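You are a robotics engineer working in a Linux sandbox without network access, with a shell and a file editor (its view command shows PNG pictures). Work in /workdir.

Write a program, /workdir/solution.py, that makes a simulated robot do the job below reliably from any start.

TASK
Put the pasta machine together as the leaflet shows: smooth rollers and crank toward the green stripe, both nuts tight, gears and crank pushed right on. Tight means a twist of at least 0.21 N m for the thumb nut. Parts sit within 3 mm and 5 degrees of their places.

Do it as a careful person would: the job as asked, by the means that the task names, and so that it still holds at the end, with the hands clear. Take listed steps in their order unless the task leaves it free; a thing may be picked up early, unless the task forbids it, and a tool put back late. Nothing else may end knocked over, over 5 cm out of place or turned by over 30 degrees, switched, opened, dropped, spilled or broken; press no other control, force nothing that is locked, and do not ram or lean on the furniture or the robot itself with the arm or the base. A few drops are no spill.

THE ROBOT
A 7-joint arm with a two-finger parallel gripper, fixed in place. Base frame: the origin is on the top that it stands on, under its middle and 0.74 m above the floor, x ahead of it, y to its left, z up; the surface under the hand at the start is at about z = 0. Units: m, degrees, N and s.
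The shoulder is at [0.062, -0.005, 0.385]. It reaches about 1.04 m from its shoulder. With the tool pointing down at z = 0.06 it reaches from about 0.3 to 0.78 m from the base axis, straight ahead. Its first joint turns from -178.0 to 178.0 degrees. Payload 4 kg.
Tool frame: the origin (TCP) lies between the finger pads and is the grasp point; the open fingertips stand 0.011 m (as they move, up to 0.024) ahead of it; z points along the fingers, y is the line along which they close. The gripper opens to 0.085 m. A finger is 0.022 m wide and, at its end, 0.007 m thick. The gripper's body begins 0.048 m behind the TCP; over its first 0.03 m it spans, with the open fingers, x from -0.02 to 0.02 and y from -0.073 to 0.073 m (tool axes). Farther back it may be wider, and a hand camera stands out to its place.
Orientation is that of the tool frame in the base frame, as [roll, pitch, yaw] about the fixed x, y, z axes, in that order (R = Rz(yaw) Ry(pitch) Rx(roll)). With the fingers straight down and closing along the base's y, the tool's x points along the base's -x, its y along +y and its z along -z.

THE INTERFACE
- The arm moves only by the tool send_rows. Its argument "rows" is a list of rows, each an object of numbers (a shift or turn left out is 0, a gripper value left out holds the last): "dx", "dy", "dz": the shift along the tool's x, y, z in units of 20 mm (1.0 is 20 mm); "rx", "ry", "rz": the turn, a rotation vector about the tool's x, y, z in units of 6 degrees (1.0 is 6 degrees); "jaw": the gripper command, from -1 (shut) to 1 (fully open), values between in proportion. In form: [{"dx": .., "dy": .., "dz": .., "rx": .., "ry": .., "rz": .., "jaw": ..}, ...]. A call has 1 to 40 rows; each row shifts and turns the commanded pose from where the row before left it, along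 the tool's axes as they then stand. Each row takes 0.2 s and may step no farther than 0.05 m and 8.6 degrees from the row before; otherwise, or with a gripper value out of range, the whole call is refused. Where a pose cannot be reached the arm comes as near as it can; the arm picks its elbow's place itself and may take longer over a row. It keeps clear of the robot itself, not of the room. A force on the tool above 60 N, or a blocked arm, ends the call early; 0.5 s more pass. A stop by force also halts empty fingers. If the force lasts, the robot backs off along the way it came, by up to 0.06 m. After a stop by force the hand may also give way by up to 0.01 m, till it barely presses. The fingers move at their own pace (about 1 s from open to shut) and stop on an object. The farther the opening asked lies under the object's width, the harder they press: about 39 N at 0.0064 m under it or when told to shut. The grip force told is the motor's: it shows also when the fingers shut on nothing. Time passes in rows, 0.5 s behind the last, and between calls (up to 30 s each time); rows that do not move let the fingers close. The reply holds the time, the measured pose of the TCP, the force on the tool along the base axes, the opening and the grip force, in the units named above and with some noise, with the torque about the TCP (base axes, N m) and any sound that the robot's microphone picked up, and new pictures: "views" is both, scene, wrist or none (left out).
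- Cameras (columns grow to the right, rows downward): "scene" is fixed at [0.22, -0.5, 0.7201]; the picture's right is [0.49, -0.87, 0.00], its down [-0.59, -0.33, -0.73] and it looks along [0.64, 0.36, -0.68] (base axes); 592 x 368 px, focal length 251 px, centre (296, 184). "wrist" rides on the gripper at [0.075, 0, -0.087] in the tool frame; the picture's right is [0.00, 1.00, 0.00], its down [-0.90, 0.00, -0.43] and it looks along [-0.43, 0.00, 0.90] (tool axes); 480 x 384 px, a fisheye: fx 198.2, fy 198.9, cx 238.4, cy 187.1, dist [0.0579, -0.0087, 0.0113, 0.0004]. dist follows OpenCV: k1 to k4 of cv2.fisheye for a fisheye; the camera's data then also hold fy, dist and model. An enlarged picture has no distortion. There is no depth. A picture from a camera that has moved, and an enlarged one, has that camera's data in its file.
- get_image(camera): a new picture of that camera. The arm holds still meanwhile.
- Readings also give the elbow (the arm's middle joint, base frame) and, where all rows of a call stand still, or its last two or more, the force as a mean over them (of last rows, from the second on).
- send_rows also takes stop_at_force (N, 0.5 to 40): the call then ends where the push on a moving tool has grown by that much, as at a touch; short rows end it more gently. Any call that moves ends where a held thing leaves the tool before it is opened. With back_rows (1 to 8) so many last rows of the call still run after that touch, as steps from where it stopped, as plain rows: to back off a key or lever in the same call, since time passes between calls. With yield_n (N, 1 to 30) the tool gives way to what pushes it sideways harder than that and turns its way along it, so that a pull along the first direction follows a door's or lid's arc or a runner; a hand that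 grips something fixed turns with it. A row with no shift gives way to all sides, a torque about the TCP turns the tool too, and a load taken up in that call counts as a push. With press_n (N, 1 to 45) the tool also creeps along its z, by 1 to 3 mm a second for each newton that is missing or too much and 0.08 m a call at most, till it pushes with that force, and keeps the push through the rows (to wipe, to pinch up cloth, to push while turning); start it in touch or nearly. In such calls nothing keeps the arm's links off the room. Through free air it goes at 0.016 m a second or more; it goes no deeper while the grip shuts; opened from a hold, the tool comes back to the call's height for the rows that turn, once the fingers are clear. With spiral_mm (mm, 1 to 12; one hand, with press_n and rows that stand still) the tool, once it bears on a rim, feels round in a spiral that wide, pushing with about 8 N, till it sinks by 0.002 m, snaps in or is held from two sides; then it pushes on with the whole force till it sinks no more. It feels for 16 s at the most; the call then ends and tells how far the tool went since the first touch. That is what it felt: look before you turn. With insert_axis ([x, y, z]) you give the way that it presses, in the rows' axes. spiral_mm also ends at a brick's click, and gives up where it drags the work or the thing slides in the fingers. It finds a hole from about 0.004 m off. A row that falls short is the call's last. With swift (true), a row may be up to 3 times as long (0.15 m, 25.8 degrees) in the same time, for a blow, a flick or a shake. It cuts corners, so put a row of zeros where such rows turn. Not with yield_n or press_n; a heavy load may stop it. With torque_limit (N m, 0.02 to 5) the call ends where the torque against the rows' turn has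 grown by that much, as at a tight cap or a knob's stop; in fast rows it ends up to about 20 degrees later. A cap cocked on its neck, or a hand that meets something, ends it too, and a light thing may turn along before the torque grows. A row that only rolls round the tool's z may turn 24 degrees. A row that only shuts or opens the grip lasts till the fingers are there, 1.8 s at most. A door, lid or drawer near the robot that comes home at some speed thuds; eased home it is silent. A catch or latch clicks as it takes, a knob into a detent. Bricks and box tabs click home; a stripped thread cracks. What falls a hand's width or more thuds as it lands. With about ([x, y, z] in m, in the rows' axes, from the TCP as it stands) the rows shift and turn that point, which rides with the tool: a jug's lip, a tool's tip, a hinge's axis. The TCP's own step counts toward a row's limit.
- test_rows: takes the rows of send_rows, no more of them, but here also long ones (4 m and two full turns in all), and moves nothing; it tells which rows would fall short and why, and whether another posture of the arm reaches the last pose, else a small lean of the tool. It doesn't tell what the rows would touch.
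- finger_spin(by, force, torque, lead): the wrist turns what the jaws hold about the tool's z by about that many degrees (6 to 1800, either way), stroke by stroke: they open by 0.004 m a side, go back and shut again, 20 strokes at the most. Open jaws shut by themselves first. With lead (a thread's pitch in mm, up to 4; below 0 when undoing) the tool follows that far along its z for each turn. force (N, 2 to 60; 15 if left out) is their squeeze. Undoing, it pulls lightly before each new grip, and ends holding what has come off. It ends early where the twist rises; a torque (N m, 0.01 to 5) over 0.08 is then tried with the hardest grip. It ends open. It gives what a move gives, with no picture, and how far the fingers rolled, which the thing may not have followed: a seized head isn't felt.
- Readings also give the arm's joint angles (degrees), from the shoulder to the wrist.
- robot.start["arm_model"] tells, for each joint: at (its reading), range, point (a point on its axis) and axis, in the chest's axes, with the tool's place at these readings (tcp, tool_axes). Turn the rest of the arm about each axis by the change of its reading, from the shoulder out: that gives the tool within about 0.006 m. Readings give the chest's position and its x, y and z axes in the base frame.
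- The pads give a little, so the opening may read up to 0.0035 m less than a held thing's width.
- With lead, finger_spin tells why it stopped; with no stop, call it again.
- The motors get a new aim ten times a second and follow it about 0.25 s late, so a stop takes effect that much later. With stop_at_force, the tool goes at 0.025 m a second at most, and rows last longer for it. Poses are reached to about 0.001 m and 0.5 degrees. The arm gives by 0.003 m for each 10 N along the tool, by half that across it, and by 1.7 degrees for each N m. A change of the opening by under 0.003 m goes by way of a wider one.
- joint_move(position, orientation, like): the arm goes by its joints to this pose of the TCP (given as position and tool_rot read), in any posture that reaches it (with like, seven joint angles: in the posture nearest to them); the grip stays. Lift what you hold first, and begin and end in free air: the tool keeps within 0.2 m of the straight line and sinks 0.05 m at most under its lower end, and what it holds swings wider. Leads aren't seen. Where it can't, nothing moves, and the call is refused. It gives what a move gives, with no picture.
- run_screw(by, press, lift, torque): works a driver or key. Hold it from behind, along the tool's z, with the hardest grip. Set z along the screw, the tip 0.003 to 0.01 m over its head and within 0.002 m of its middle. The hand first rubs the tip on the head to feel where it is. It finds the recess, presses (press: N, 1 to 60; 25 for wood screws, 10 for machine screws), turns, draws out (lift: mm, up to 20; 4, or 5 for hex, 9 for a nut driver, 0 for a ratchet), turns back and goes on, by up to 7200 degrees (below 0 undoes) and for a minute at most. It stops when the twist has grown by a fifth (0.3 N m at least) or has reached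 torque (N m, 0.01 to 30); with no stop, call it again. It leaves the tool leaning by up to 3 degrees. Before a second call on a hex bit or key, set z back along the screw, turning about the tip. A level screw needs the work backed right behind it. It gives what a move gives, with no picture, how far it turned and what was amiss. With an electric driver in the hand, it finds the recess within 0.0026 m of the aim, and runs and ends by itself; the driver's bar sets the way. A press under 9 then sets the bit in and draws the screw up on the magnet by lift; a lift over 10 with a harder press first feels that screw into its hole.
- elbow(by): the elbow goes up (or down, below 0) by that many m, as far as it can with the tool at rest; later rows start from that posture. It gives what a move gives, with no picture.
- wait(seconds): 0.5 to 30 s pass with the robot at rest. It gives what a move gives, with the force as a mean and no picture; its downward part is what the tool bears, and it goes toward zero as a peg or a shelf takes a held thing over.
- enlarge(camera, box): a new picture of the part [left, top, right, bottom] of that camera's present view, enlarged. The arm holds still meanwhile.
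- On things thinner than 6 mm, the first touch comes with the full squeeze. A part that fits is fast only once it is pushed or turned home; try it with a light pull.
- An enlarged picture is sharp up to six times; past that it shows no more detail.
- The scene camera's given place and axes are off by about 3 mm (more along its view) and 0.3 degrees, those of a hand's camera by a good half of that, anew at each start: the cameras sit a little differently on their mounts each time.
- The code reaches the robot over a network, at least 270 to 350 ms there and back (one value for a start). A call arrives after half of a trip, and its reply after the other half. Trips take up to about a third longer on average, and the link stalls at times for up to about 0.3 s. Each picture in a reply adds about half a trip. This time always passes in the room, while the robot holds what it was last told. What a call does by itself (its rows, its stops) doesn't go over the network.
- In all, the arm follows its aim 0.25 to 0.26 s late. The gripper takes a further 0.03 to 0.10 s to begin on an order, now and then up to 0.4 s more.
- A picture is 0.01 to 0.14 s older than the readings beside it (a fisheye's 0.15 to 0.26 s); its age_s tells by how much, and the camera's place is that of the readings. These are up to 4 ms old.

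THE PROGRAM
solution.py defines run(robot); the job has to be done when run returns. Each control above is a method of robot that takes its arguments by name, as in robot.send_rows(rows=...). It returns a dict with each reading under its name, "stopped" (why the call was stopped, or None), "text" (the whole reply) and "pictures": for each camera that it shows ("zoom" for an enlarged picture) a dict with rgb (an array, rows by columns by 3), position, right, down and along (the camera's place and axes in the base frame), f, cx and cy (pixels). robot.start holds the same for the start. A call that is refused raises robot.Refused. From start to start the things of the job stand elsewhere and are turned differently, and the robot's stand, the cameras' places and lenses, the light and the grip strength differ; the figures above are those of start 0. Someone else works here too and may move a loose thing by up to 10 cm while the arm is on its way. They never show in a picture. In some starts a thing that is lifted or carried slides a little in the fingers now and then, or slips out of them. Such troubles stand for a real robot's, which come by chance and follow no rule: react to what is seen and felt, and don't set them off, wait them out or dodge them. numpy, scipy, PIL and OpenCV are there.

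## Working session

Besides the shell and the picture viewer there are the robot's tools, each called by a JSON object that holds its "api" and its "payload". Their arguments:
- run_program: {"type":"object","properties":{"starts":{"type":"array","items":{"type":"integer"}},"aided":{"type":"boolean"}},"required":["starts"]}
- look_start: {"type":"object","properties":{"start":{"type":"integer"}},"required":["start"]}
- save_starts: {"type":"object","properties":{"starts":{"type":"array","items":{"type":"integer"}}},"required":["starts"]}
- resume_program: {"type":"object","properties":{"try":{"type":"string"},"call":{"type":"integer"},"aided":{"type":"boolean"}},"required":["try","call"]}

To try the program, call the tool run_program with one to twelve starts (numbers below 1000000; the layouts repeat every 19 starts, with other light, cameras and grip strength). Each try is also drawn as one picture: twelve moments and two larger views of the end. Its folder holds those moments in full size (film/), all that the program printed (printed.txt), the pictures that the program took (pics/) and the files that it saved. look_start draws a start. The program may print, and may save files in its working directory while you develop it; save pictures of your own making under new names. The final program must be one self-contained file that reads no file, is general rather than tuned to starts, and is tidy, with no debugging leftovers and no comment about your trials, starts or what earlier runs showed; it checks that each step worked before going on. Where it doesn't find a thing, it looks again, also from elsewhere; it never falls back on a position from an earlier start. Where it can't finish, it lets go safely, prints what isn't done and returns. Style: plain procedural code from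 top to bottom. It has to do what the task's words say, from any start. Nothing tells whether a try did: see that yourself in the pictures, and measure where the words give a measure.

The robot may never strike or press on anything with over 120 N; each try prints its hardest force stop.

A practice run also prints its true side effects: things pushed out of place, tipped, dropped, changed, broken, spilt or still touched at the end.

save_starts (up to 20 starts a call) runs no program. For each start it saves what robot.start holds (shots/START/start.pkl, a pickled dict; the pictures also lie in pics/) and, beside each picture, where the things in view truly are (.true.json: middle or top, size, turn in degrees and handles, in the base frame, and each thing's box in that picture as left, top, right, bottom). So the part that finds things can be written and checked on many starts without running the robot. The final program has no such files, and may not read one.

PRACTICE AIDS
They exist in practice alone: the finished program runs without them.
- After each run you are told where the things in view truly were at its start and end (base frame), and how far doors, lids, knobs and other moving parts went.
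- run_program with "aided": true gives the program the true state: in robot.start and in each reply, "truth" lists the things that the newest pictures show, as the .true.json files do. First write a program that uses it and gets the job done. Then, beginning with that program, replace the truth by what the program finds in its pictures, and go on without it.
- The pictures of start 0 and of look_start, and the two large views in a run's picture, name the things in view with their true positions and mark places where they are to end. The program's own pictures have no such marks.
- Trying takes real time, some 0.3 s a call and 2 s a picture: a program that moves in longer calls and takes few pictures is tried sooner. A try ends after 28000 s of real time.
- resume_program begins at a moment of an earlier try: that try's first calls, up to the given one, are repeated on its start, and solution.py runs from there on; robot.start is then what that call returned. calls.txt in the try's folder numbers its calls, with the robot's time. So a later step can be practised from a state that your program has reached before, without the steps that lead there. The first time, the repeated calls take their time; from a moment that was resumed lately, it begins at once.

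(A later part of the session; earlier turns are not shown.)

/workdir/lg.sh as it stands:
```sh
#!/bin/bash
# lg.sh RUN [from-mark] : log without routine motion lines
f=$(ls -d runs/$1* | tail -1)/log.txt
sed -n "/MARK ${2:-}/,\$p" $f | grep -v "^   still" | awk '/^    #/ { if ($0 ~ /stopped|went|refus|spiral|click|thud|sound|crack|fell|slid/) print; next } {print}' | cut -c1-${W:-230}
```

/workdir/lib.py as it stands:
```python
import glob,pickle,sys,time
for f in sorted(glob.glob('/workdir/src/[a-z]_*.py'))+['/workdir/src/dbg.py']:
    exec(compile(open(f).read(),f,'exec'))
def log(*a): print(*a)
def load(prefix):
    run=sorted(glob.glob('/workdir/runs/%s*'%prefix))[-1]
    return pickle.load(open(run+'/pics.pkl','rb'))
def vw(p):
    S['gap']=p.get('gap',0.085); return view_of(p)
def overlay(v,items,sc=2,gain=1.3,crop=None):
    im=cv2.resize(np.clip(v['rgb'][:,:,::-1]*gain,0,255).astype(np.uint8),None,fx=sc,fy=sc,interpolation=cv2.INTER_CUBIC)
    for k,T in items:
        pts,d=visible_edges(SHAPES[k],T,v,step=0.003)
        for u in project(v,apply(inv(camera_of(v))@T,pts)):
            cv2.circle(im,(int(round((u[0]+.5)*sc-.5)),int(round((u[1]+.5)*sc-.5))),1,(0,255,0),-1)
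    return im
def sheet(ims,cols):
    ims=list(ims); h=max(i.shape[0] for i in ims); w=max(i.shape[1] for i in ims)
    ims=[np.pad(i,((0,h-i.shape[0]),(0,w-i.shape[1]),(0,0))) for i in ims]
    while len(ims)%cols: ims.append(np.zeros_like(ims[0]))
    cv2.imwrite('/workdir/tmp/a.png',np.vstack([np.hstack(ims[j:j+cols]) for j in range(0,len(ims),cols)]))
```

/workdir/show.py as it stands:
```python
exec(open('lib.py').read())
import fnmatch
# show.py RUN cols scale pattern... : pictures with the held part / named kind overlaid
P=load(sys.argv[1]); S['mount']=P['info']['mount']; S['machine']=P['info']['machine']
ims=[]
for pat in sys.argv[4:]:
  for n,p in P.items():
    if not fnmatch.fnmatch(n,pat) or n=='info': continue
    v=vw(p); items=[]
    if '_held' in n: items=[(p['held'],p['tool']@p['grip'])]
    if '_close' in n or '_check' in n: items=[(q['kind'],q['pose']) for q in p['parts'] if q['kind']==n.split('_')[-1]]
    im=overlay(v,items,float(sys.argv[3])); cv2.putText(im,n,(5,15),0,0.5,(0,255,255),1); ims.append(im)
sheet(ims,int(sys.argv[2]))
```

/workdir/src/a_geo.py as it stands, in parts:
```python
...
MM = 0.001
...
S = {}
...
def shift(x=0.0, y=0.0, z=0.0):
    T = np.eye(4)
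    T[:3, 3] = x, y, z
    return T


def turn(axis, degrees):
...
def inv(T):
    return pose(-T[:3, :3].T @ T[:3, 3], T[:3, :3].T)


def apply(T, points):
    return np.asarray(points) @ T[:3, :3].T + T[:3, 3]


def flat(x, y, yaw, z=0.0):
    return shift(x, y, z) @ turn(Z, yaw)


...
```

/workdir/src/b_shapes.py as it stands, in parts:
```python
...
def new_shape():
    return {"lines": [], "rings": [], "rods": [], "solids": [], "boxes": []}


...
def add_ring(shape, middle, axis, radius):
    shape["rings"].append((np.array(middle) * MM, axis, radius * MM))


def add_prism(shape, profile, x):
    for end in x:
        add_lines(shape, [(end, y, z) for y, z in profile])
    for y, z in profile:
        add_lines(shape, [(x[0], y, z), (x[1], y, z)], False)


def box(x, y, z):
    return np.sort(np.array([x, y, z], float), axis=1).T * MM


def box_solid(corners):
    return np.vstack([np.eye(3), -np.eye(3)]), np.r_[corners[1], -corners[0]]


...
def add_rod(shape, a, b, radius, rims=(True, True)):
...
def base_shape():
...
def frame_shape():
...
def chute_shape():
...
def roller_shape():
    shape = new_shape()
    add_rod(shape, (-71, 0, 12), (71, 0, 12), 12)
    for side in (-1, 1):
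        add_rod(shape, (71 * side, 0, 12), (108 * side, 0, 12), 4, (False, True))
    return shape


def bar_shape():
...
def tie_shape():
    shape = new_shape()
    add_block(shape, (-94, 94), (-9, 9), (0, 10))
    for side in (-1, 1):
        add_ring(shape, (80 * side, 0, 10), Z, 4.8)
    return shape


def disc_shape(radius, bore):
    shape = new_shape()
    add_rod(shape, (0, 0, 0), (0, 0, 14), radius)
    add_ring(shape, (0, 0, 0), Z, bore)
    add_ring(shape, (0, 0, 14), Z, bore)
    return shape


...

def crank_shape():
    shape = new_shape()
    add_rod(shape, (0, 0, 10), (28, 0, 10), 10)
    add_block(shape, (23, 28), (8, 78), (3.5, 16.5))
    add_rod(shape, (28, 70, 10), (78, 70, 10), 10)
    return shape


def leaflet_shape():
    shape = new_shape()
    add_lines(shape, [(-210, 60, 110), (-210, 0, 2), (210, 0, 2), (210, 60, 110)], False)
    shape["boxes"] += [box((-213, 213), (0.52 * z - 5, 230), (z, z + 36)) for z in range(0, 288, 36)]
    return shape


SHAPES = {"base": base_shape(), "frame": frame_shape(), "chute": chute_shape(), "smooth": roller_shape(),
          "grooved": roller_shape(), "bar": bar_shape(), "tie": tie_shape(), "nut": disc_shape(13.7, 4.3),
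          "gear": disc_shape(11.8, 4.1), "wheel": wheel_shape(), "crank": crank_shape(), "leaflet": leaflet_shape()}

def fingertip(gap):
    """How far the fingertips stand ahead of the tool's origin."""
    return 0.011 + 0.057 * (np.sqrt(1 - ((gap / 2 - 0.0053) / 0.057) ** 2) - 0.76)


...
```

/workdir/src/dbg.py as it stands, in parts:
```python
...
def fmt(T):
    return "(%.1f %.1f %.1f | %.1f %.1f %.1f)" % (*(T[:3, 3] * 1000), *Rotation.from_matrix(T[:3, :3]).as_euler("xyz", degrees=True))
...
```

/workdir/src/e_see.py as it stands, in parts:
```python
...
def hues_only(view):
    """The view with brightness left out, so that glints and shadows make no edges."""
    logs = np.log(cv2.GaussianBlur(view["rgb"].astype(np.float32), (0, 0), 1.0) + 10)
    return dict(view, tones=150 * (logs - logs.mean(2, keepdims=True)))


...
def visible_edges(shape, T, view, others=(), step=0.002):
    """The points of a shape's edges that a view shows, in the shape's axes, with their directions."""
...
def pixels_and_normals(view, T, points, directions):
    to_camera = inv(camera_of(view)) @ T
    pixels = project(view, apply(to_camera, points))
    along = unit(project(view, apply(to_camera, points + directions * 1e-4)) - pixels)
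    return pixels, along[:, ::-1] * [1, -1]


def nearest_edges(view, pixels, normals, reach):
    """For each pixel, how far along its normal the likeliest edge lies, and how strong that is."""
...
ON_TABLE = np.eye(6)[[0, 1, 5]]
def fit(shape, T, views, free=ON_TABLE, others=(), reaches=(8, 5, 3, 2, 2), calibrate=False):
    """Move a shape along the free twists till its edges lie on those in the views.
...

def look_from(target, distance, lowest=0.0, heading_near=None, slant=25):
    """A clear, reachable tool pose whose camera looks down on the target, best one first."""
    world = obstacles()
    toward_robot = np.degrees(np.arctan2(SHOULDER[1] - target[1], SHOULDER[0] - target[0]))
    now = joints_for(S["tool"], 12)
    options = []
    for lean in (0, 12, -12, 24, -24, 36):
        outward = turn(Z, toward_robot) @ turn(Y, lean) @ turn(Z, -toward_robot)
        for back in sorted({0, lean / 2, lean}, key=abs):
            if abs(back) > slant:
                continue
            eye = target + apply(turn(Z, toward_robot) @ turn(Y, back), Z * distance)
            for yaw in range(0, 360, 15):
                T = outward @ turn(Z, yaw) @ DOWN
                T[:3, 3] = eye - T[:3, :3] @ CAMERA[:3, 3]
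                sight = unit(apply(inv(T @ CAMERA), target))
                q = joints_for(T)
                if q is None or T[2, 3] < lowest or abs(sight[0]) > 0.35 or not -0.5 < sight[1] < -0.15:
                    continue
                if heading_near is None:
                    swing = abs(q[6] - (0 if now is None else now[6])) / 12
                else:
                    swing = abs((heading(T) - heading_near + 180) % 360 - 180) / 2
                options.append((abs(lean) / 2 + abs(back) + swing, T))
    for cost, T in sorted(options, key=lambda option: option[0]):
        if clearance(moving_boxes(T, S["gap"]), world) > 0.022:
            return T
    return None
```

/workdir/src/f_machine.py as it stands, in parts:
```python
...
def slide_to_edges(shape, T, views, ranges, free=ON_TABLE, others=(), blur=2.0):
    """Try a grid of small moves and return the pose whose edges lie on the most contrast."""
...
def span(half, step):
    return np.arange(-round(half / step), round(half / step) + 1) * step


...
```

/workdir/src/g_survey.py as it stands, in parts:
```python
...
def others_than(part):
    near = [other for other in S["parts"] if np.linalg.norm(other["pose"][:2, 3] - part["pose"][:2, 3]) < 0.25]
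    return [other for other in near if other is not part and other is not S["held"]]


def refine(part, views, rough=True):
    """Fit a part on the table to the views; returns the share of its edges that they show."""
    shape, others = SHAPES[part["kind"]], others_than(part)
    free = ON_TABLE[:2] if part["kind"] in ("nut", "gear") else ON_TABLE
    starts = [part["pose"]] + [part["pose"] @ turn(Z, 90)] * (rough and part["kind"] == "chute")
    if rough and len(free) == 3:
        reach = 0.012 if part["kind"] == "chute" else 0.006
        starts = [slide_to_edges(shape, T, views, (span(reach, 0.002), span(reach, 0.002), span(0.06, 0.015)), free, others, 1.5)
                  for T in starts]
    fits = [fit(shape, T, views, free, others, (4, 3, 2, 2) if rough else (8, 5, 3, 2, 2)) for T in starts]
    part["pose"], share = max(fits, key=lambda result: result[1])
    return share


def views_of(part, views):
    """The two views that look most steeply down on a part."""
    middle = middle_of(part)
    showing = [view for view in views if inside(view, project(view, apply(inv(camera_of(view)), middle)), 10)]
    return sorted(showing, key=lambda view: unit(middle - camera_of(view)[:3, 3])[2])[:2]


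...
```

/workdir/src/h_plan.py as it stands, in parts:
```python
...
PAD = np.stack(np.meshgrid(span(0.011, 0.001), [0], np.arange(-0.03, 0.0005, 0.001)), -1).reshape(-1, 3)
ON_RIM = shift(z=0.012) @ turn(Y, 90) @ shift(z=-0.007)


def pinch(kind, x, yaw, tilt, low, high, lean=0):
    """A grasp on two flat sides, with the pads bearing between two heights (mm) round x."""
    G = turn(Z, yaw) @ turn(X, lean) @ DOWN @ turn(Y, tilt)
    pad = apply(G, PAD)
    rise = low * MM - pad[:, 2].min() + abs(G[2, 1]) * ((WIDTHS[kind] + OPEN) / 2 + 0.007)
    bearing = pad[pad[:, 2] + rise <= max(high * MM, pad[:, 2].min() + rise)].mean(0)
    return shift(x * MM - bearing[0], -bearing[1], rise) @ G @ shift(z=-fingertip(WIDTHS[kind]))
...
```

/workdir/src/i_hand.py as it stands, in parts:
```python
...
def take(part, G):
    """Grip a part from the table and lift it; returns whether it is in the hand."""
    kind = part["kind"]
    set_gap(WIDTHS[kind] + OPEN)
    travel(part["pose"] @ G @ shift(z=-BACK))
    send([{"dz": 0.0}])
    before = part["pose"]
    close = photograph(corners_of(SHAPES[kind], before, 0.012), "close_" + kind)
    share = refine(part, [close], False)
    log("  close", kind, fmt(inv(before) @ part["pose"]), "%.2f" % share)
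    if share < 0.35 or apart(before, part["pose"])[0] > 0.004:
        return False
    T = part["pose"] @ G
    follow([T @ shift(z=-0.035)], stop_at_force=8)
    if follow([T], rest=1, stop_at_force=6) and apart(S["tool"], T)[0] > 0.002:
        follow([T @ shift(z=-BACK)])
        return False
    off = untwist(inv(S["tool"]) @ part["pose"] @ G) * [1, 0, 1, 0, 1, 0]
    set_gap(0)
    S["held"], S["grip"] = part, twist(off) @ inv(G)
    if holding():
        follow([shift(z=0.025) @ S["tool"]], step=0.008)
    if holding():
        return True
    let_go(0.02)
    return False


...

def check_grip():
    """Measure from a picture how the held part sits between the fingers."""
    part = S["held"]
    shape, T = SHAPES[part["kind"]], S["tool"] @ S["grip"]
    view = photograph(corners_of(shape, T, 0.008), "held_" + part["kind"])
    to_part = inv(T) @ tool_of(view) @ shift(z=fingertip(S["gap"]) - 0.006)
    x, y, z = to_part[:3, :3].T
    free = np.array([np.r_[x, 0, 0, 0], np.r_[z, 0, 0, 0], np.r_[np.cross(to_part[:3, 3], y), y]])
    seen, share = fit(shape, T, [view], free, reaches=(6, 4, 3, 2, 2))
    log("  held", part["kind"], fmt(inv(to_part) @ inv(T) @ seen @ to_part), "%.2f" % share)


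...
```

View /workdir/tmp/a.png

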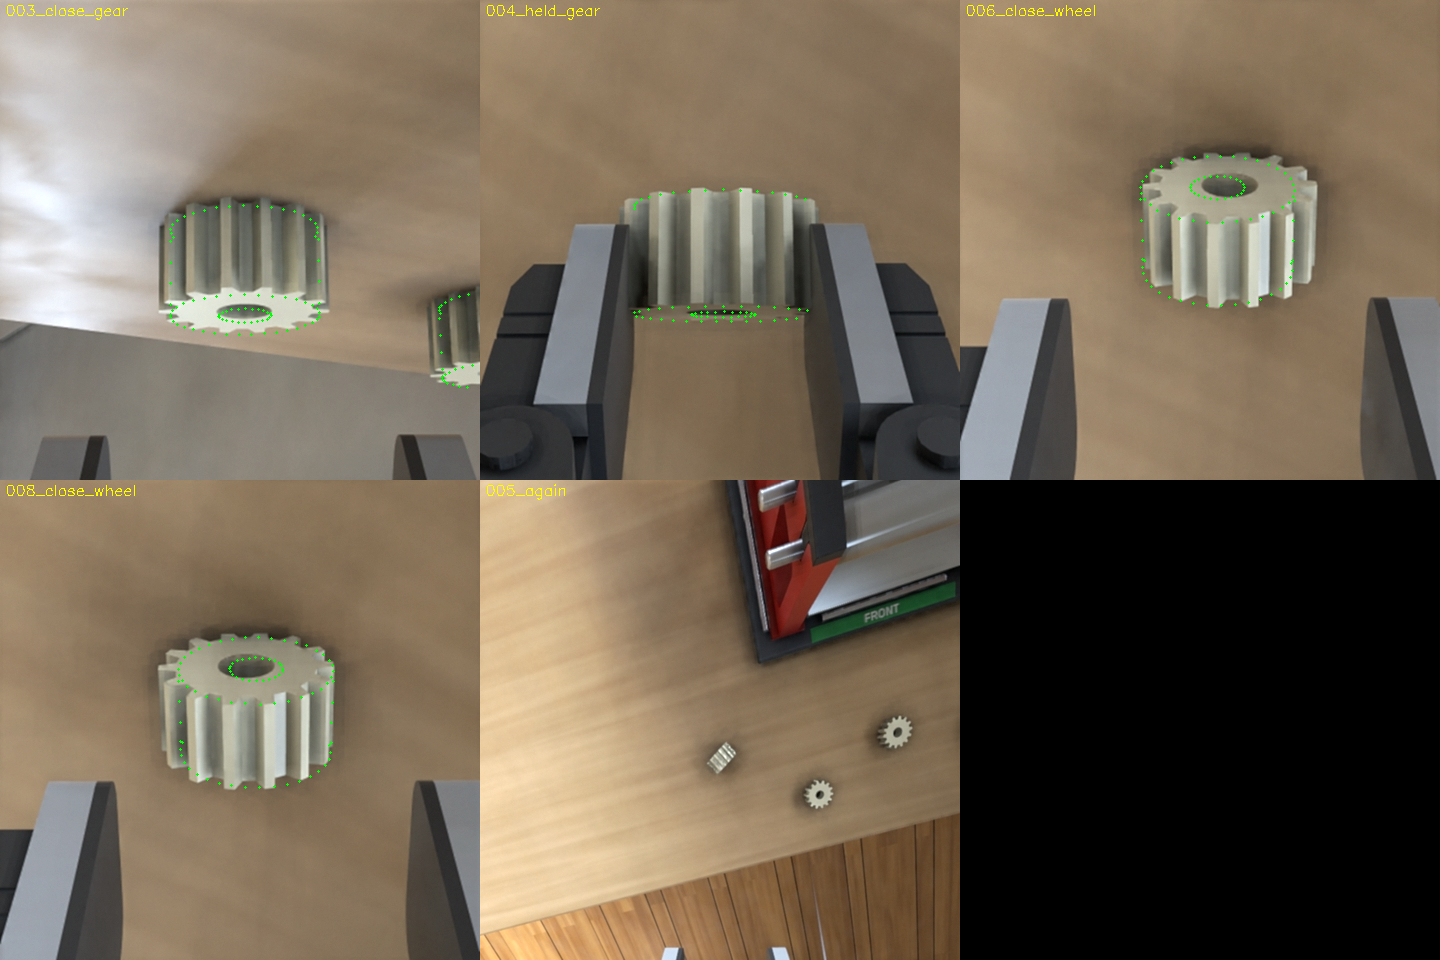

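```bash
cd /workdir && cat > t10.py <<'EOF'
exec(open('lib.py').read())
P=load('013_start13'); S['mount']=P['info']['mount']; M=S['machine']=P['info']['machine']
def wheel(r,rs):
    s=new_shape(); add_rod(s,(-7,0,12),(7,0,12),rs,(False,False))
    s['solids']=[]; t=new_shape(); add_rod(t,(-7,0,12),(7,0,12),11); s['solids']=t['solids']
    for side in(-1,1): add_ring(s,(7*side,0,12),X,4.1); add_ring(s,(7*side,0,12),X,r)
    return s
ims=[]
for r,rs in ((12.6,13.0),(13,13.1),(12,13)):
  SHAPES['wheel']=sh=wheel(r,rs); print(r,rs)
  for n,p in P.items():
    if 'close_wheel' not in n: continue
    v=vw(p); T=[q for q in p['parts'] if q['kind']=='wheel'][0]['pose']
    T1,s1=fit(sh,T,[hues_only(v)],reaches=(16,10,6,4))
    T2,s2=fit(sh,T1,[v],reaches=(3,2,2))
    print(' ',n,fmt(inv(M)@T1),'%.2f'%s1,fmt(inv(M)@T2),'%.2f'%s2)
    if len(ims)<3:
        ims.append(overlay(v,[('wheel',T1)],1)); h=hues_only(v)['tones']; ims.append(np.clip(128+h[:,:,::-1]*2,0,255).astype(np.uint8))
sheet(ims,4)
EOF
python3 t10.py
```

```text
12.6 13.0
  006_close_wheel (-160.2 -140.0 0.0 | 0.0 0.0 -60.3) 0.17 (-160.5 -139.8 0.0 | 0.0 0.0 -60.2) 0.31
  008_close_wheel (-160.4 -139.8 0.0 | 0.0 0.0 -62.4) 0.15 (-160.7 -139.9 0.0 | 0.0 0.0 -60.3) 0.34
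  010_close_wheel (-160.7 -140.1 0.0 | 0.0 0.0 -54.4) 0.13 (-160.9 -139.9 0.0 | 0.0 0.0 -53.8) 0.29
  012_close_wheel (-160.4 -139.5 0.0 | 0.0 0.0 -62.0) 0.15 (-160.6 -139.6 0.0 | 0.0 0.0 -59.7) 0.39
  014_close_wheel (-160.5 -139.6 0.0 | 0.0 0.0 -62.0) 0.13 (-160.7 -139.8 0.0 | 0.0 0.0 -60.6) 0.34
  016_close_wheel (-160.5 -140.3 0.0 | 0.0 0.0 -54.0) 0.15 (-160.7 -140.2 0.0 | 0.0 0.0 -54.3) 0.30
  018_close_wheel (-160.6 -140.0 0.0 | 0.0 0.0 -53.7) 0.13 (-160.7 -139.9 0.0 | 0.0 0.0 -54.5) 0.32
  020_close_wheel (-160.5 -139.8 0.0 | 0.0 0.0 -62.2) 0.15 (-160.7 -139.9 0.0 | 0.0 0.0 -60.3) 0.35
  022_close_wheel (-160.8 -140.0 0.0 | 0.0 0.0 -53.8) 0.14 (-160.9 -139.8 0.0 | 0.0 0.0 -53.5) 0.30
13 13.1
  006_close_wheel (-160.5 -139.9 0.0 | 0.0 0.0 -60.9) 0.22 (-160.6 -139.8 0.0 | 0.0 0.0 -59.3) 0.43
  008_close_wheel (-160.6 -140.0 0.0 | 0.0 0.0 -61.2) 0.21 (-160.7 -139.9 0.0 | 0.0 0.0 -59.4) 0.47
  010_close_wheel (-160.5 -140.0 0.0 | 0.0 0.0 -61.0) 0.22 (-160.6 -139.9 0.0 | 0.0 0.0 -59.2) 0.43
  012_close_wheel (-160.5 -139.7 0.0 | 0.0 0.0 -60.8) 0.18 (-160.6 -139.6 0.0 | 0.0 0.0 -59.4) 0.48
  014_close_wheel (-160.6 -140.0 0.0 | 0.0 0.0 -60.8) 0.22 (-160.7 -139.9 0.0 | 0.0 0.0 -59.4) 0.45
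  016_close_wheel (-160.4 -140.2 0.0 | 0.0 0.0 -61.0) 0.21 (-160.5 -140.1 0.0 | 0.0 0.0 -59.2) 0.43
  018_close_wheel (-160.4 -140.1 0.0 | 0.0 0.0 -61.0) 0.23 (-160.5 -140.0 0.0 | 0.0 0.0 -59.4) 0.45
  020_close_wheel (-160.7 -140.0 0.0 | 0.0 0.0 -60.7) 0.22 (-160.8 -139.9 0.0 | 0.0 0.0 -59.4) 0.46
  022_close_wheel (-160.5 -139.9 0.0 | 0.0 0.0 -60.9) 0.21 (-160.6 -139.8 0.0 | 0.0 0.0 -59.1) 0.47
12 13
  006_close_wheel (-161.5 -139.6 0.0 | 0.0 0.0 -58.9) 0.13 (-161.3 -140.0 0.0 | 0.0 0.0 -61.2) 0.38
  008_close_wheel (-160.7 -139.3 0.0 | 0.0 0.0 -58.3) 0.11 (-160.6 -139.8 0.0 | 0.0 0.0 -56.7) 0.37
  010_close_wheel (-161.5 -139.9 0.0 | 0.0 0.0 -59.3) 0.15 (-161.4 -140.2 0.0 | 0.0 0.0 -61.3) 0.37
  012_close_wheel (-160.8 -139.0 0.0 | 0.0 0.0 -59.6) 0.12 (-161.0 -139.0 0.0 | 0.0 0.0 -60.2) 0.29
  014_close_wheel (-160.0 -139.0 0.0 | 0.0 0.0 -62.0) 0.12 (-160.1 -139.2 0.0 | 0.0 0.0 -61.5) 0.32
  016_close_wheel (-160.8 -139.5 0.0 | 0.0 0.0 -57.8) 0.13 (-160.7 -139.6 0.0 | 0.0 0.0 -59.5) 0.29
  018_close_wheel (-161.5 -140.0 0.0 | 0.0 0.0 -58.7) 0.10 (-161.3 -140.3 0.0 | 0.0 0.0 -61.6) 0.35
  020_close_wheel (-160.1 -139.2 0.0 | 0.0 0.0 -61.9) 0.10 (-160.1 -139.4 0.0 | 0.0 0.0 -62.4) 0.27
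  022_close_wheel (-161.6 -139.8 0.0 | 0.0 0.0 -59.3) 0.12 (-161.4 -140.1 0.0 | 0.0 0.0 -61.3) 0.35
```

View /workdir/tmp/a.png

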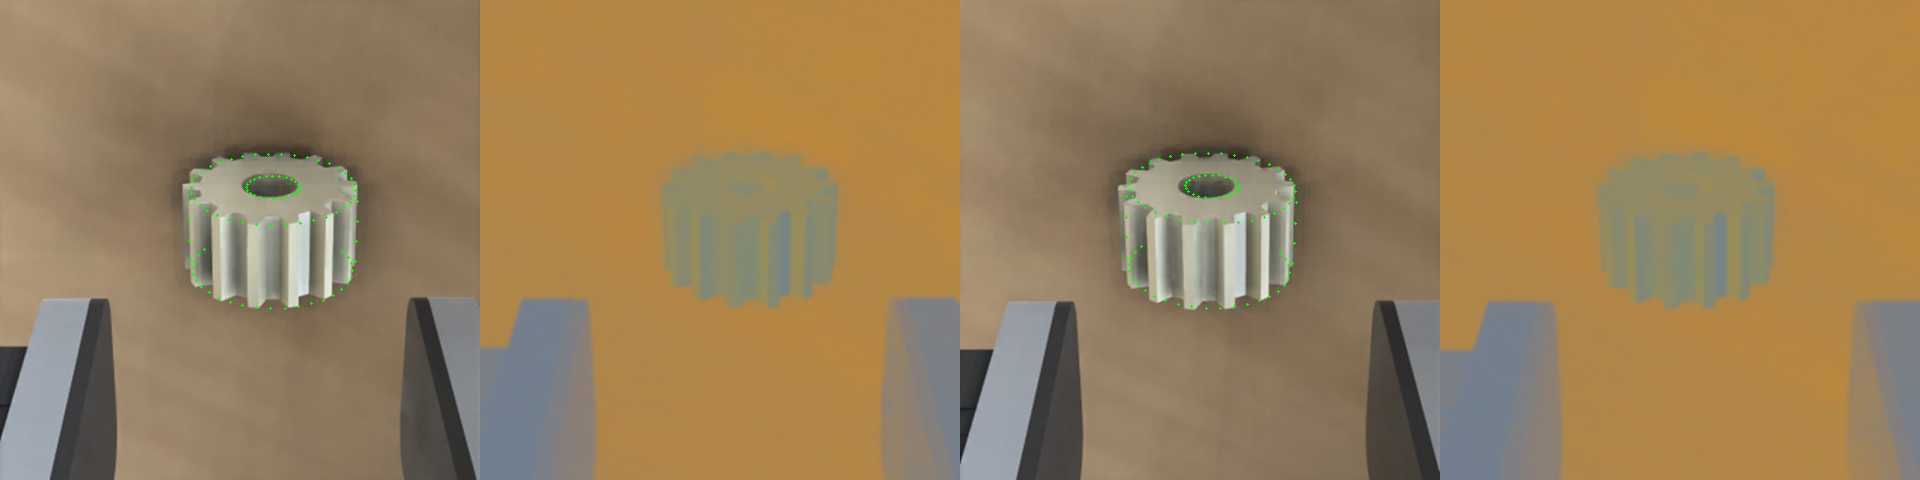

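```bash
cd /workdir && cat > t11.py <<'EOF'
exec(open('lib.py').read())
P=load('013_start13'); S['mount']=P['info']['mount']; M=S['machine']=P['info']['machine']
def toothed(spin,rt=13.2,rr=11,wt=1.0,wr=1.5,bore=4.2):
    shape=new_shape()
    rim=[apply(turn(X,spin+k*360/14),[(0,rr,-wr),(0,rt,-wt),(0,rt,wt),(0,rr,wr)]) for k in range(14)]
    add_prism(shape,np.vstack(rim)[:,1:]+[0,12],(-7,7))
    t=new_shape(); add_rod(t,(-7,0,12),(7,0,12),rr+0.3); shape['solids']=t['solids']
    for k in range(14):
        n,o=box_solid(box((-7,7),(0,rt),(-wt-0.2,wt+0.2))); n=apply(turn(X,spin+k*360/14),n); shape['solids'].append((n,o+n[:,2]*0.012))
    for side in(-1,1): add_ring(shape,(7*side,0,12),X,bore)
    return shape
V=[vw(p) for n,p in P.items() if 'close_wheel' in n][:3]
T0=M@flat(-0.1606,-0.1399,-59.4)
t=time.time()
res=[(fit(toothed(s),T0,V[:1],reaches=(3,2))[1],s) for s in np.arange(0,25.7,2)]; print(np.round(res,2).T,time.time()-t)
par=dict(spin=max(res)[1],rt=13.2,rr=11,wt=1.0,wr=1.5,bore=4.2)
def cost(par):
    sh=toothed(**par); T,s=fit(sh,T0,V,reaches=(3,2,2)); c=[]
    for v in V:
        p,d=visible_edges(sh,T,v,step=0.001); m,st=nearest_edges(v,*pixels_and_normals(v,T,p,d),3); c.append(np.mean(np.where(st>4,np.minimum(np.abs(m),2),2)))
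    return np.mean(c),s,T
best=cost(par)
for it in range(3):
  for k in par:
    for d in ((0.5,-0.5) if k=='spin' else (0.2,-0.2,0.1,-0.1)):
        q=dict(par); q[k]+=d; c=cost(q)
        if c[0]<best[0]: best,par=c,q
print(par,best[:2],fmt(inv(M)@best[2]))
SHAPES['w']=toothed(**par)
cv2.imwrite('tmp/a.png',overlay(V[0],[('w',best[2])],3)[400:1000,450:1150])
EOF
python3 t11.py
```

```text
[[ 0.59  0.51  0.35  0.34  0.34  0.37  0.34  0.36  0.31  0.32  0.32  0.44  0.64]
 [ 0.    2.    4.    6.    8.   10.   12.   14.   16.   18.   20.   22.   24.  ]] 0.3102858066558838
{'spin': np.float64(24.5), 'rt': 13.399999999999999, 'rr': 10.700000000000001, 'wt': 0.8, 'wr': 1.4, 'bore': 4.3} (np.float64(0.8181619165715802), np.float64(0.7827715355805244)) (-160.9 -139.9 0.0 | 0.0 0.0 -59.9)
```

View /workdir/tmp/a.png

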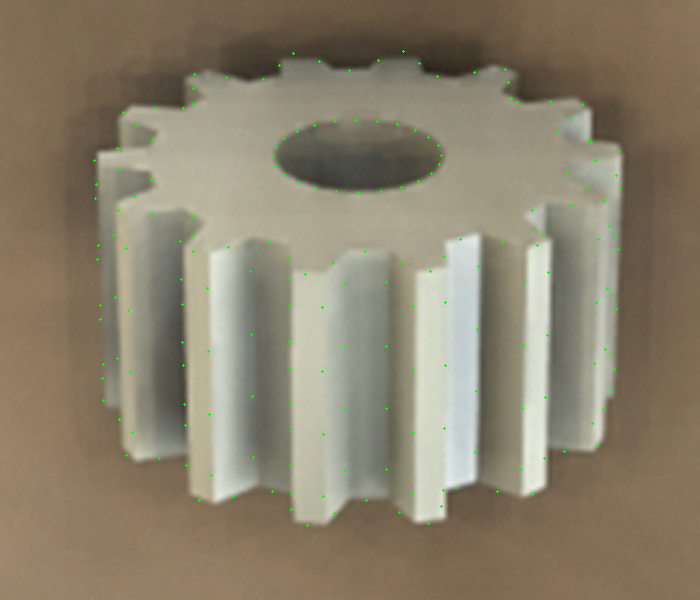

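```bash
cd /workdir && cat > ed.py <<'EOF'
def sub(f,a,b):
    f='/workdir/'+f; s=open(f).read(); assert s.count(a)==1,(f,a,s.count(a)); open(f,'w').write(s.replace(a,b))
def cut(f,a,b,new):
    f='/workdir/'+f; s=open(f).read(); i=s.index(a); j=s.index(b,i) if b else len(s); open(f,'w').write(s[:i]+new+s[j:])
EOF
python3 - <<'EOF'
exec(open('/workdir/ed.py').read())
cut('src/b_shapes.py','def disc_shape','def crank_shape','''def nut_shape():
    shape = new_shape()
    add_rod(shape, (0, 0, 0), (0, 0, 14), 13.7)
    for z in (0, 14):
        add_ring(shape, (0, 0, z), Z, 4.3)
    return shape


def moved_shape(shape, T):
    """A shape in other axes, which must lie square to its own."""
    R = T[:3, :3]
    return {"lines": [apply(T, line) for line in shape["lines"]],
            "rings": [(apply(T, middle), R @ axis, radius) for middle, axis, radius in shape["rings"]],
            "rods": [(apply(T, a), apply(T, b), radius) for a, b, radius in shape["rods"]],
            "solids": [(normals @ R.T, offsets + normals @ R.T @ T[:3, 3]) for normals, offsets in shape["solids"]],
            "boxes": [np.sort(apply(T, corners), axis=0) for corners in shape["boxes"]]}


def wheel_shape(spin=None):
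    """A gear that stands on its rim: plain, or with its teeth turned by so many degrees."""
    shape = new_shape()
    add_rod(shape, (-7, 0, 12), (7, 0, 12), 13 if spin is None else 11, (spin is None,) * 2)
    shape["boxes"] = [box((-7, 7), (-12, 12), (0, 24))]
    for side in (-1, 1):
        add_ring(shape, (7 * side, 0, 12), X, 4.3)
    if spin is not None:
        shape["rods"] = []
        teeth = [shift(z=0.012) @ turn(X, spin + k * 360 / 14) for k in range(14)]
        flanks = np.array([(0, 10.7, -1.4), (0, 13.4, -0.8), (0, 13.4, 0.8), (0, 10.7, 1.4)]) * MM
        add_prism(shape, np.vstack([apply(T, flanks) for T in teeth])[:, 1:] / MM, (-7, 7))
        tooth = dict(new_shape(), solids=[box_solid(box((-7, 7), (0, 13.4), (-1, 1)))])
        shape["solids"] += [moved_shape(tooth, T)["solids"][0] for T in teeth]
    return shape


''')
cut('src/b_shapes.py','SHAPES = {','def fingertip','''ON_RIM = shift(z=0.012) @ turn(Y, 90) @ shift(z=-0.007)
SHAPES = {"base": base_shape(), "frame": frame_shape(), "chute": chute_shape(), "smooth": roller_shape(),
          "grooved": roller_shape(), "bar": bar_shape(), "tie": tie_shape(), "nut": nut_shape(), "wheel": wheel_shape(),
          "gear": moved_shape(wheel_shape(), inv(ON_RIM)), "crank": crank_shape(), "leaflet": leaflet_shape()}
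TEETH = {"wheel": [wheel_shape(spin) for spin in np.arange(0, 25, 1.5)]}
TEETH["gear"] = [moved_shape(shape, inv(ON_RIM)) for shape in TEETH["wheel"]]


''')
sub('src/h_plan.py','ON_RIM = shift(z=0.012) @ turn(Y, 90) @ shift(z=-0.007)\n','')
sub('src/e_see.py','def look_from(','''def fit_close(kind, T, view, free, others=()):
    """Fit a part to a near view; a gear first by its outline, then tooth by tooth."""
    if kind not in TEETH:
        return fit(SHAPES[kind], T, [view], free, others)
    T = fit(SHAPES[kind], T, [hues_only(view)], free, others, (16, 10, 6, 4))[0]
    shape = max(TEETH[kind], key=lambda shape: fit(shape, T, [view], free, others, (4, 2))[1])
    return fit(shape, T, [view], free, others, (4, 3, 2, 2))


def look_from(''')
cut('src/g_survey.py','def refine(','def views_of','''def free_on_table(kind):
    return ON_TABLE[:2] if kind in ("nut", "gear") else ON_TABLE


def refine(part, views):
    """Fit a part on the table to views from afar; returns the share of its edges that they show."""
    shape, others, free = SHAPES[part["kind"]], others_than(part), free_on_table(part["kind"])
    starts = [part["pose"]] + [part["pose"] @ turn(Z, 90)] * (part["kind"] == "chute")
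    if len(free) == 3:
        reach = 0.012 if part["kind"] == "chute" else 0.006
        starts = [slide_to_edges(shape, T, views, (span(reach, 0.002), span(reach, 0.002), span(0.06, 0.015)), free, others, 1.5)
                  for T in starts]
    part["pose"], share = max((fit(shape, T, views, free, others, (4, 3, 2, 2)) for T in starts), key=lambda result: result[1])
    return share


''')
sub('src/i_hand.py','share = refine(part, [close], False)','part["pose"], share = fit_close(kind, before, close, free_on_table(kind), others_than(part))')
sub('src/i_hand.py','fit(shape, T, [view], free, reaches=(6, 4, 3, 2, 2))','fit_close(part["kind"], T, view, free)')
sub('dry.py','def check_grip','def fit_close(kind,T,*a): S["aim"]={"kind":kind}; return T,0.9\ndef check_grip')
EOF
python3 mk.py m1.py,x2.py from=012_start13:end:x_off
```

```text
resume try 012_start13 call 319
```

{"api": "resume_program", "payload": {"try": "012_start13", "call": 319, "aided": true}}

```text
start 13: the program ran to its end; ended at 1009 s after 67 calls; force stops 0; side effects: none; picture: runs/014_start13/film.png
truly, at the start (base frame, m): side frame middle [0.624, 0.069, 0.062], turned -178.0 degrees; bearing bar middle [0.707, 0.15, 0.011], turned 176.0 degrees; side frame middle [0.271, 0.082, 0.062], turned -178.0 degrees; bearing bar middle [0.501, -0.033, 0.011], turned 113.0 degrees; pasta chute middle [0.806, -0.028, 0.031], turned -57.0 degrees; smooth roller middle [0.753, 0.311, 0.012], turned 94.0 degrees; roller gear middle [0.522, 0.314, 0.007], turned 170.0 degrees; smooth roller middle [0.716, 0.25, 0.012], turned 92.0 degrees; roller gear middle [0.588, 0.299, 0.007], turned -177.0 degrees; grooved roller middle [0.133, 0.306, 0.012], turned 90.0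 degrees; roller gear middle [0.442, 0.277, 0.007], turned -179.0 degrees; grooved roller middle [0.19, 0.245, 0.012], turned 92.0 degrees; roller gear middle [0.357, 0.288, 0.007], turned 176.0 degrees; tie bar middle [0.467, 0.233, 0.005], turned 178.0 degrees; roller crank middle [0.182, 0.1, 0.01], turned 179.0 degrees; thumb nut middle [0.621, 0.17, 0.007], turned 99.0 degrees
truly, at the end (base frame, m): side frame middle [0.512, 0.121, 0.072], turned -176.0 degrees; bearing bar middle [0.352, 0.11, 0.132], turned 6.0 degrees; side frame middle [0.352, 0.11, 0.072], turned -176.0 degrees; bearing bar middle [0.512, 0.121, 0.132], turned 4.0 degrees; pasta chute middle [0.432, 0.115, 0.041], turned -176.0 degrees; smooth roller middle [0.432, 0.137, 0.115], turned 93.0 degrees; roller gear middle [0.522, 0.314, 0.007], turned 170.0 degrees; smooth roller middle [0.43, 0.162, 0.115], turned 93.0 degrees; roller gear middle [0.525, 0.168, 0.114], turned -88.0 degrees; grooved roller middle [0.436, 0.069, 0.115], turned 94.0 degrees; roller gear middle [0.442, 0.277, 0.007], turned -179.0 degrees; grooved roller middle [0.435, 0.094, 0.115], turned 94.0 degrees; roller gear middle [0.357, 0.288, 0.007], turned 176.0 degrees; tie bar middle [0.433, 0.115, 0.148], turned -176.0 degrees; roller crank middle [0.182, 0.1, 0.01], turned 179.0 degrees; thumb nut middle [0.512, 0.12, 0.16], turned 98.0 degrees
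```

```bash
cd /workdir; W=220 ./lg.sh 014_start13 x_off | head -12; sed -n '/MARK gear_on/,$p' runs/014_start13/log.txt | cut -c1-330
```

```text
== MARK x_off call 319 real 1
== MARK gear_get call 321 real 5
plan wheel (-138.6 -184.8 0.0 | 0.0 0.0 0.0) None
stand ('(-7.6 13.2 25.6 | 0.0 -50.0 -60.0)', '(-160.0 -140.0 0.0 | 0.0 0.0 -60.0)')
  close gear (-1.2 1.8 0.0 | 0.0 0.0 0.0) 0.87
  held gear (-0.1 0.0 1.1 | 0.0 0.1 -0.0) 0.57
    #338 t917 (-150.2 -155.3 29.8 | -0.7 39.8 -60.1) F [0.5 0.6 0.2] M [-0.   -0.04 -0.01] g24.1/22 q 59 78 33 63 7 55 -112 stopped in row 5: FORCE
plan wheel (-163.6 -141.7 0.0 | 0.0 0.0 -59.1) ('(-11.5 0.0 31.3 | 0.0 -0.0 0.0)', '(-109.0 -47.0 103.0 | 0.0 0.0 0.0)')
  close wheel (0.2 -1.3 0.0 | 0.0 0.0 -1.3) 0.23
plan wheel (-160.4 -140.3 0.0 | 0.0 0.0 -59.9) ('(-11.5 0.0 31.3 | 0.0 -0.0 0.0)', '(-109.0 -47.0 103.0 | 0.0 0.0 0.0)')
  close wheel (-0.6 -0.2 0.0 | 0.0 0.0 0.0) 0.77
  held wheel (0.1 0.0 0.6 | -0.0 -0.0 0.0) 0.36
== MARK gear_on call 363 real 149
over 0.01636325035895377
    #364 t964 (-119.1 -47.7 133.7 | -0.0 -0.3 -0.2) F [0.6 0.3 0.3] M [-0.03  0.07 -0.04] g24.1/22 q 10 49 -14 86 14 46 -29
over -0.0013874696888779455 None
  seat wheel (1.4 -0.8 -0.1 | -0.0 -0.1 -0.2)
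    #366 t966 (-119.3 -47.4 133.8 | 0.0 -0.2 -0.2) F [-0.1 -0.6 -0.6] M [ 0.04  0.01 -0.01] g30.2/0 q 10 49 -14 86 14 46 -29
    #367 t968 (-119.6 -47.4 174.0 | -0.1 -0.2 -0.3) F [ 0.1 -0.1 -0.3] M [0.05 0.04 0.01] g30.2/0 q 9 46 -15 85 13 51 -28
== MARK gear_push call 370 real 174
    #371 t971 (-119.6 -47.3 174.0 | 0.0 -0.2 -0.2) F [-0.3  0.1 -0.1] M [ 0.01 -0.01  0.02] g11.6/0 q 9 46 -15 85 13 51 -28
    #372 t977 (-131.8 -46.8 167.4 | 0.1 0.0 -179.7) F [ 0.5 -0.1  0. ] M [-0.01 -0.01 -0.04] g11.6/0 q -10 60 -56 82 52 66 127
    #373 t980 (-132.9 -46.8 132.8 | 0.1 0.0 179.8) F [ 0.8 -0.1  0.7] M [ 0.02 -0.03 -0.02] g11.6/0 q -10 62 -54 83 54 62 125
    #374 t981 (-131.9 -46.6 132.9 | 0.1 0.0 179.8) F [ 0.5 -0.5  0.6] M [ 0.    0.   -0.01] g11.6/0 q -10 62 -54 83 54 62 125
    #375 t987 (-113.0 -46.8 133.1 | 0.1 -0.4 -179.9) F [-1.7  0.   0.7] M [ 0.    0.05 -0.03] g11.6/0 q -11 61 -54 88 55 60 122 stopped in row 23: FORCE
  pushed to 102.0244193155121
    #377 t990 (-112.9 -47.1 133.1 | 0.0 -0.6 179.9) F [-1.   0.6 -0.3] M [-0.02  0.01  0.02] g11.6/0 q -10 61 -54 88 55 60 122 stopped in row 8: FORCE
  pushed 10 -101.92525341341907
    #378 t993 (-112.8 -47.0 133.6 | -0.2 -0.8 -179.9) F [-2.4  0.   0.5] M [-0.01  0.04 -0.02] g11.6/0 q -10 61 -54 88 55 60 122 stopped in row 10: FORCE
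  pushed 15 -101.82497589565499
    #379 t996 (-111.0 -47.2 133.3 | 0.1 -0.7 179.9) F [-0.3  0.4 -0.9] M [-0.01  0.02  0.01] g11.6/0 q -10 61 -54 88 55 60 122 stopped in row 13: FORCE
  pushed 20 -100.0255386542569
    #380 t1000 (-107.2 -50.3 133.7 | 0.5 -1.6 -179.7) F [-20.6  -6.5  -5.2] M [-0.14  0.35  0.09] g11.6/0 q -10 60 -54 90 56 58 120
  pushed 25 -96.23416834954746
    #381 t1004 (-91.6 -50.8 134.8 | 0.5 -1.7 -179.6) F [-19.2  -7.1  -5. ] M [-0.16  0.41  0.09] g11.6/0 q -11 58 -54 94 56 56 118
  pushed 30 -80.63561810911081
    #383 t1007 (-101.5 -46.9 131.8 | -0.0 0.2 -179.9) F [-0.2  0.7  0.3] M [-0.02 -0.02  0.01] g11.6/0 q -10 60 -54 90 54 59 121
    #384 t1008 (-101.7 -46.5 171.6 | -0.2 0.0 -180.0) F [-0.1  0.6 -0.1] M [0.01 0.01 0.03] g11.6/0 q -11 57 -56 88 51 63 123
== MARK end call 386 real 311
```

```bash
cd /workdir; python3 show.py 014_start13 4 0.9 '*close_wheel' '*held_wheel' '*_side' '*_gear' 2>&1 | tail -3; python3 -c "
exec(open('lib.py').read()); print(list(load('014_start13')))"
```

```text
['001_after_x_off', '002_again', '003_close_gear', '004_held_gear', '005_again', '006_close_wheel', '007_again', '008_close_wheel', '009_held_wheel', '010_side', '011_after_gear_get', '012_side', '013_side', '014_gear', '015_after_gear_on', '016_gear', '017_side', '018_side', '019_after_gear_push', 'info']
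```

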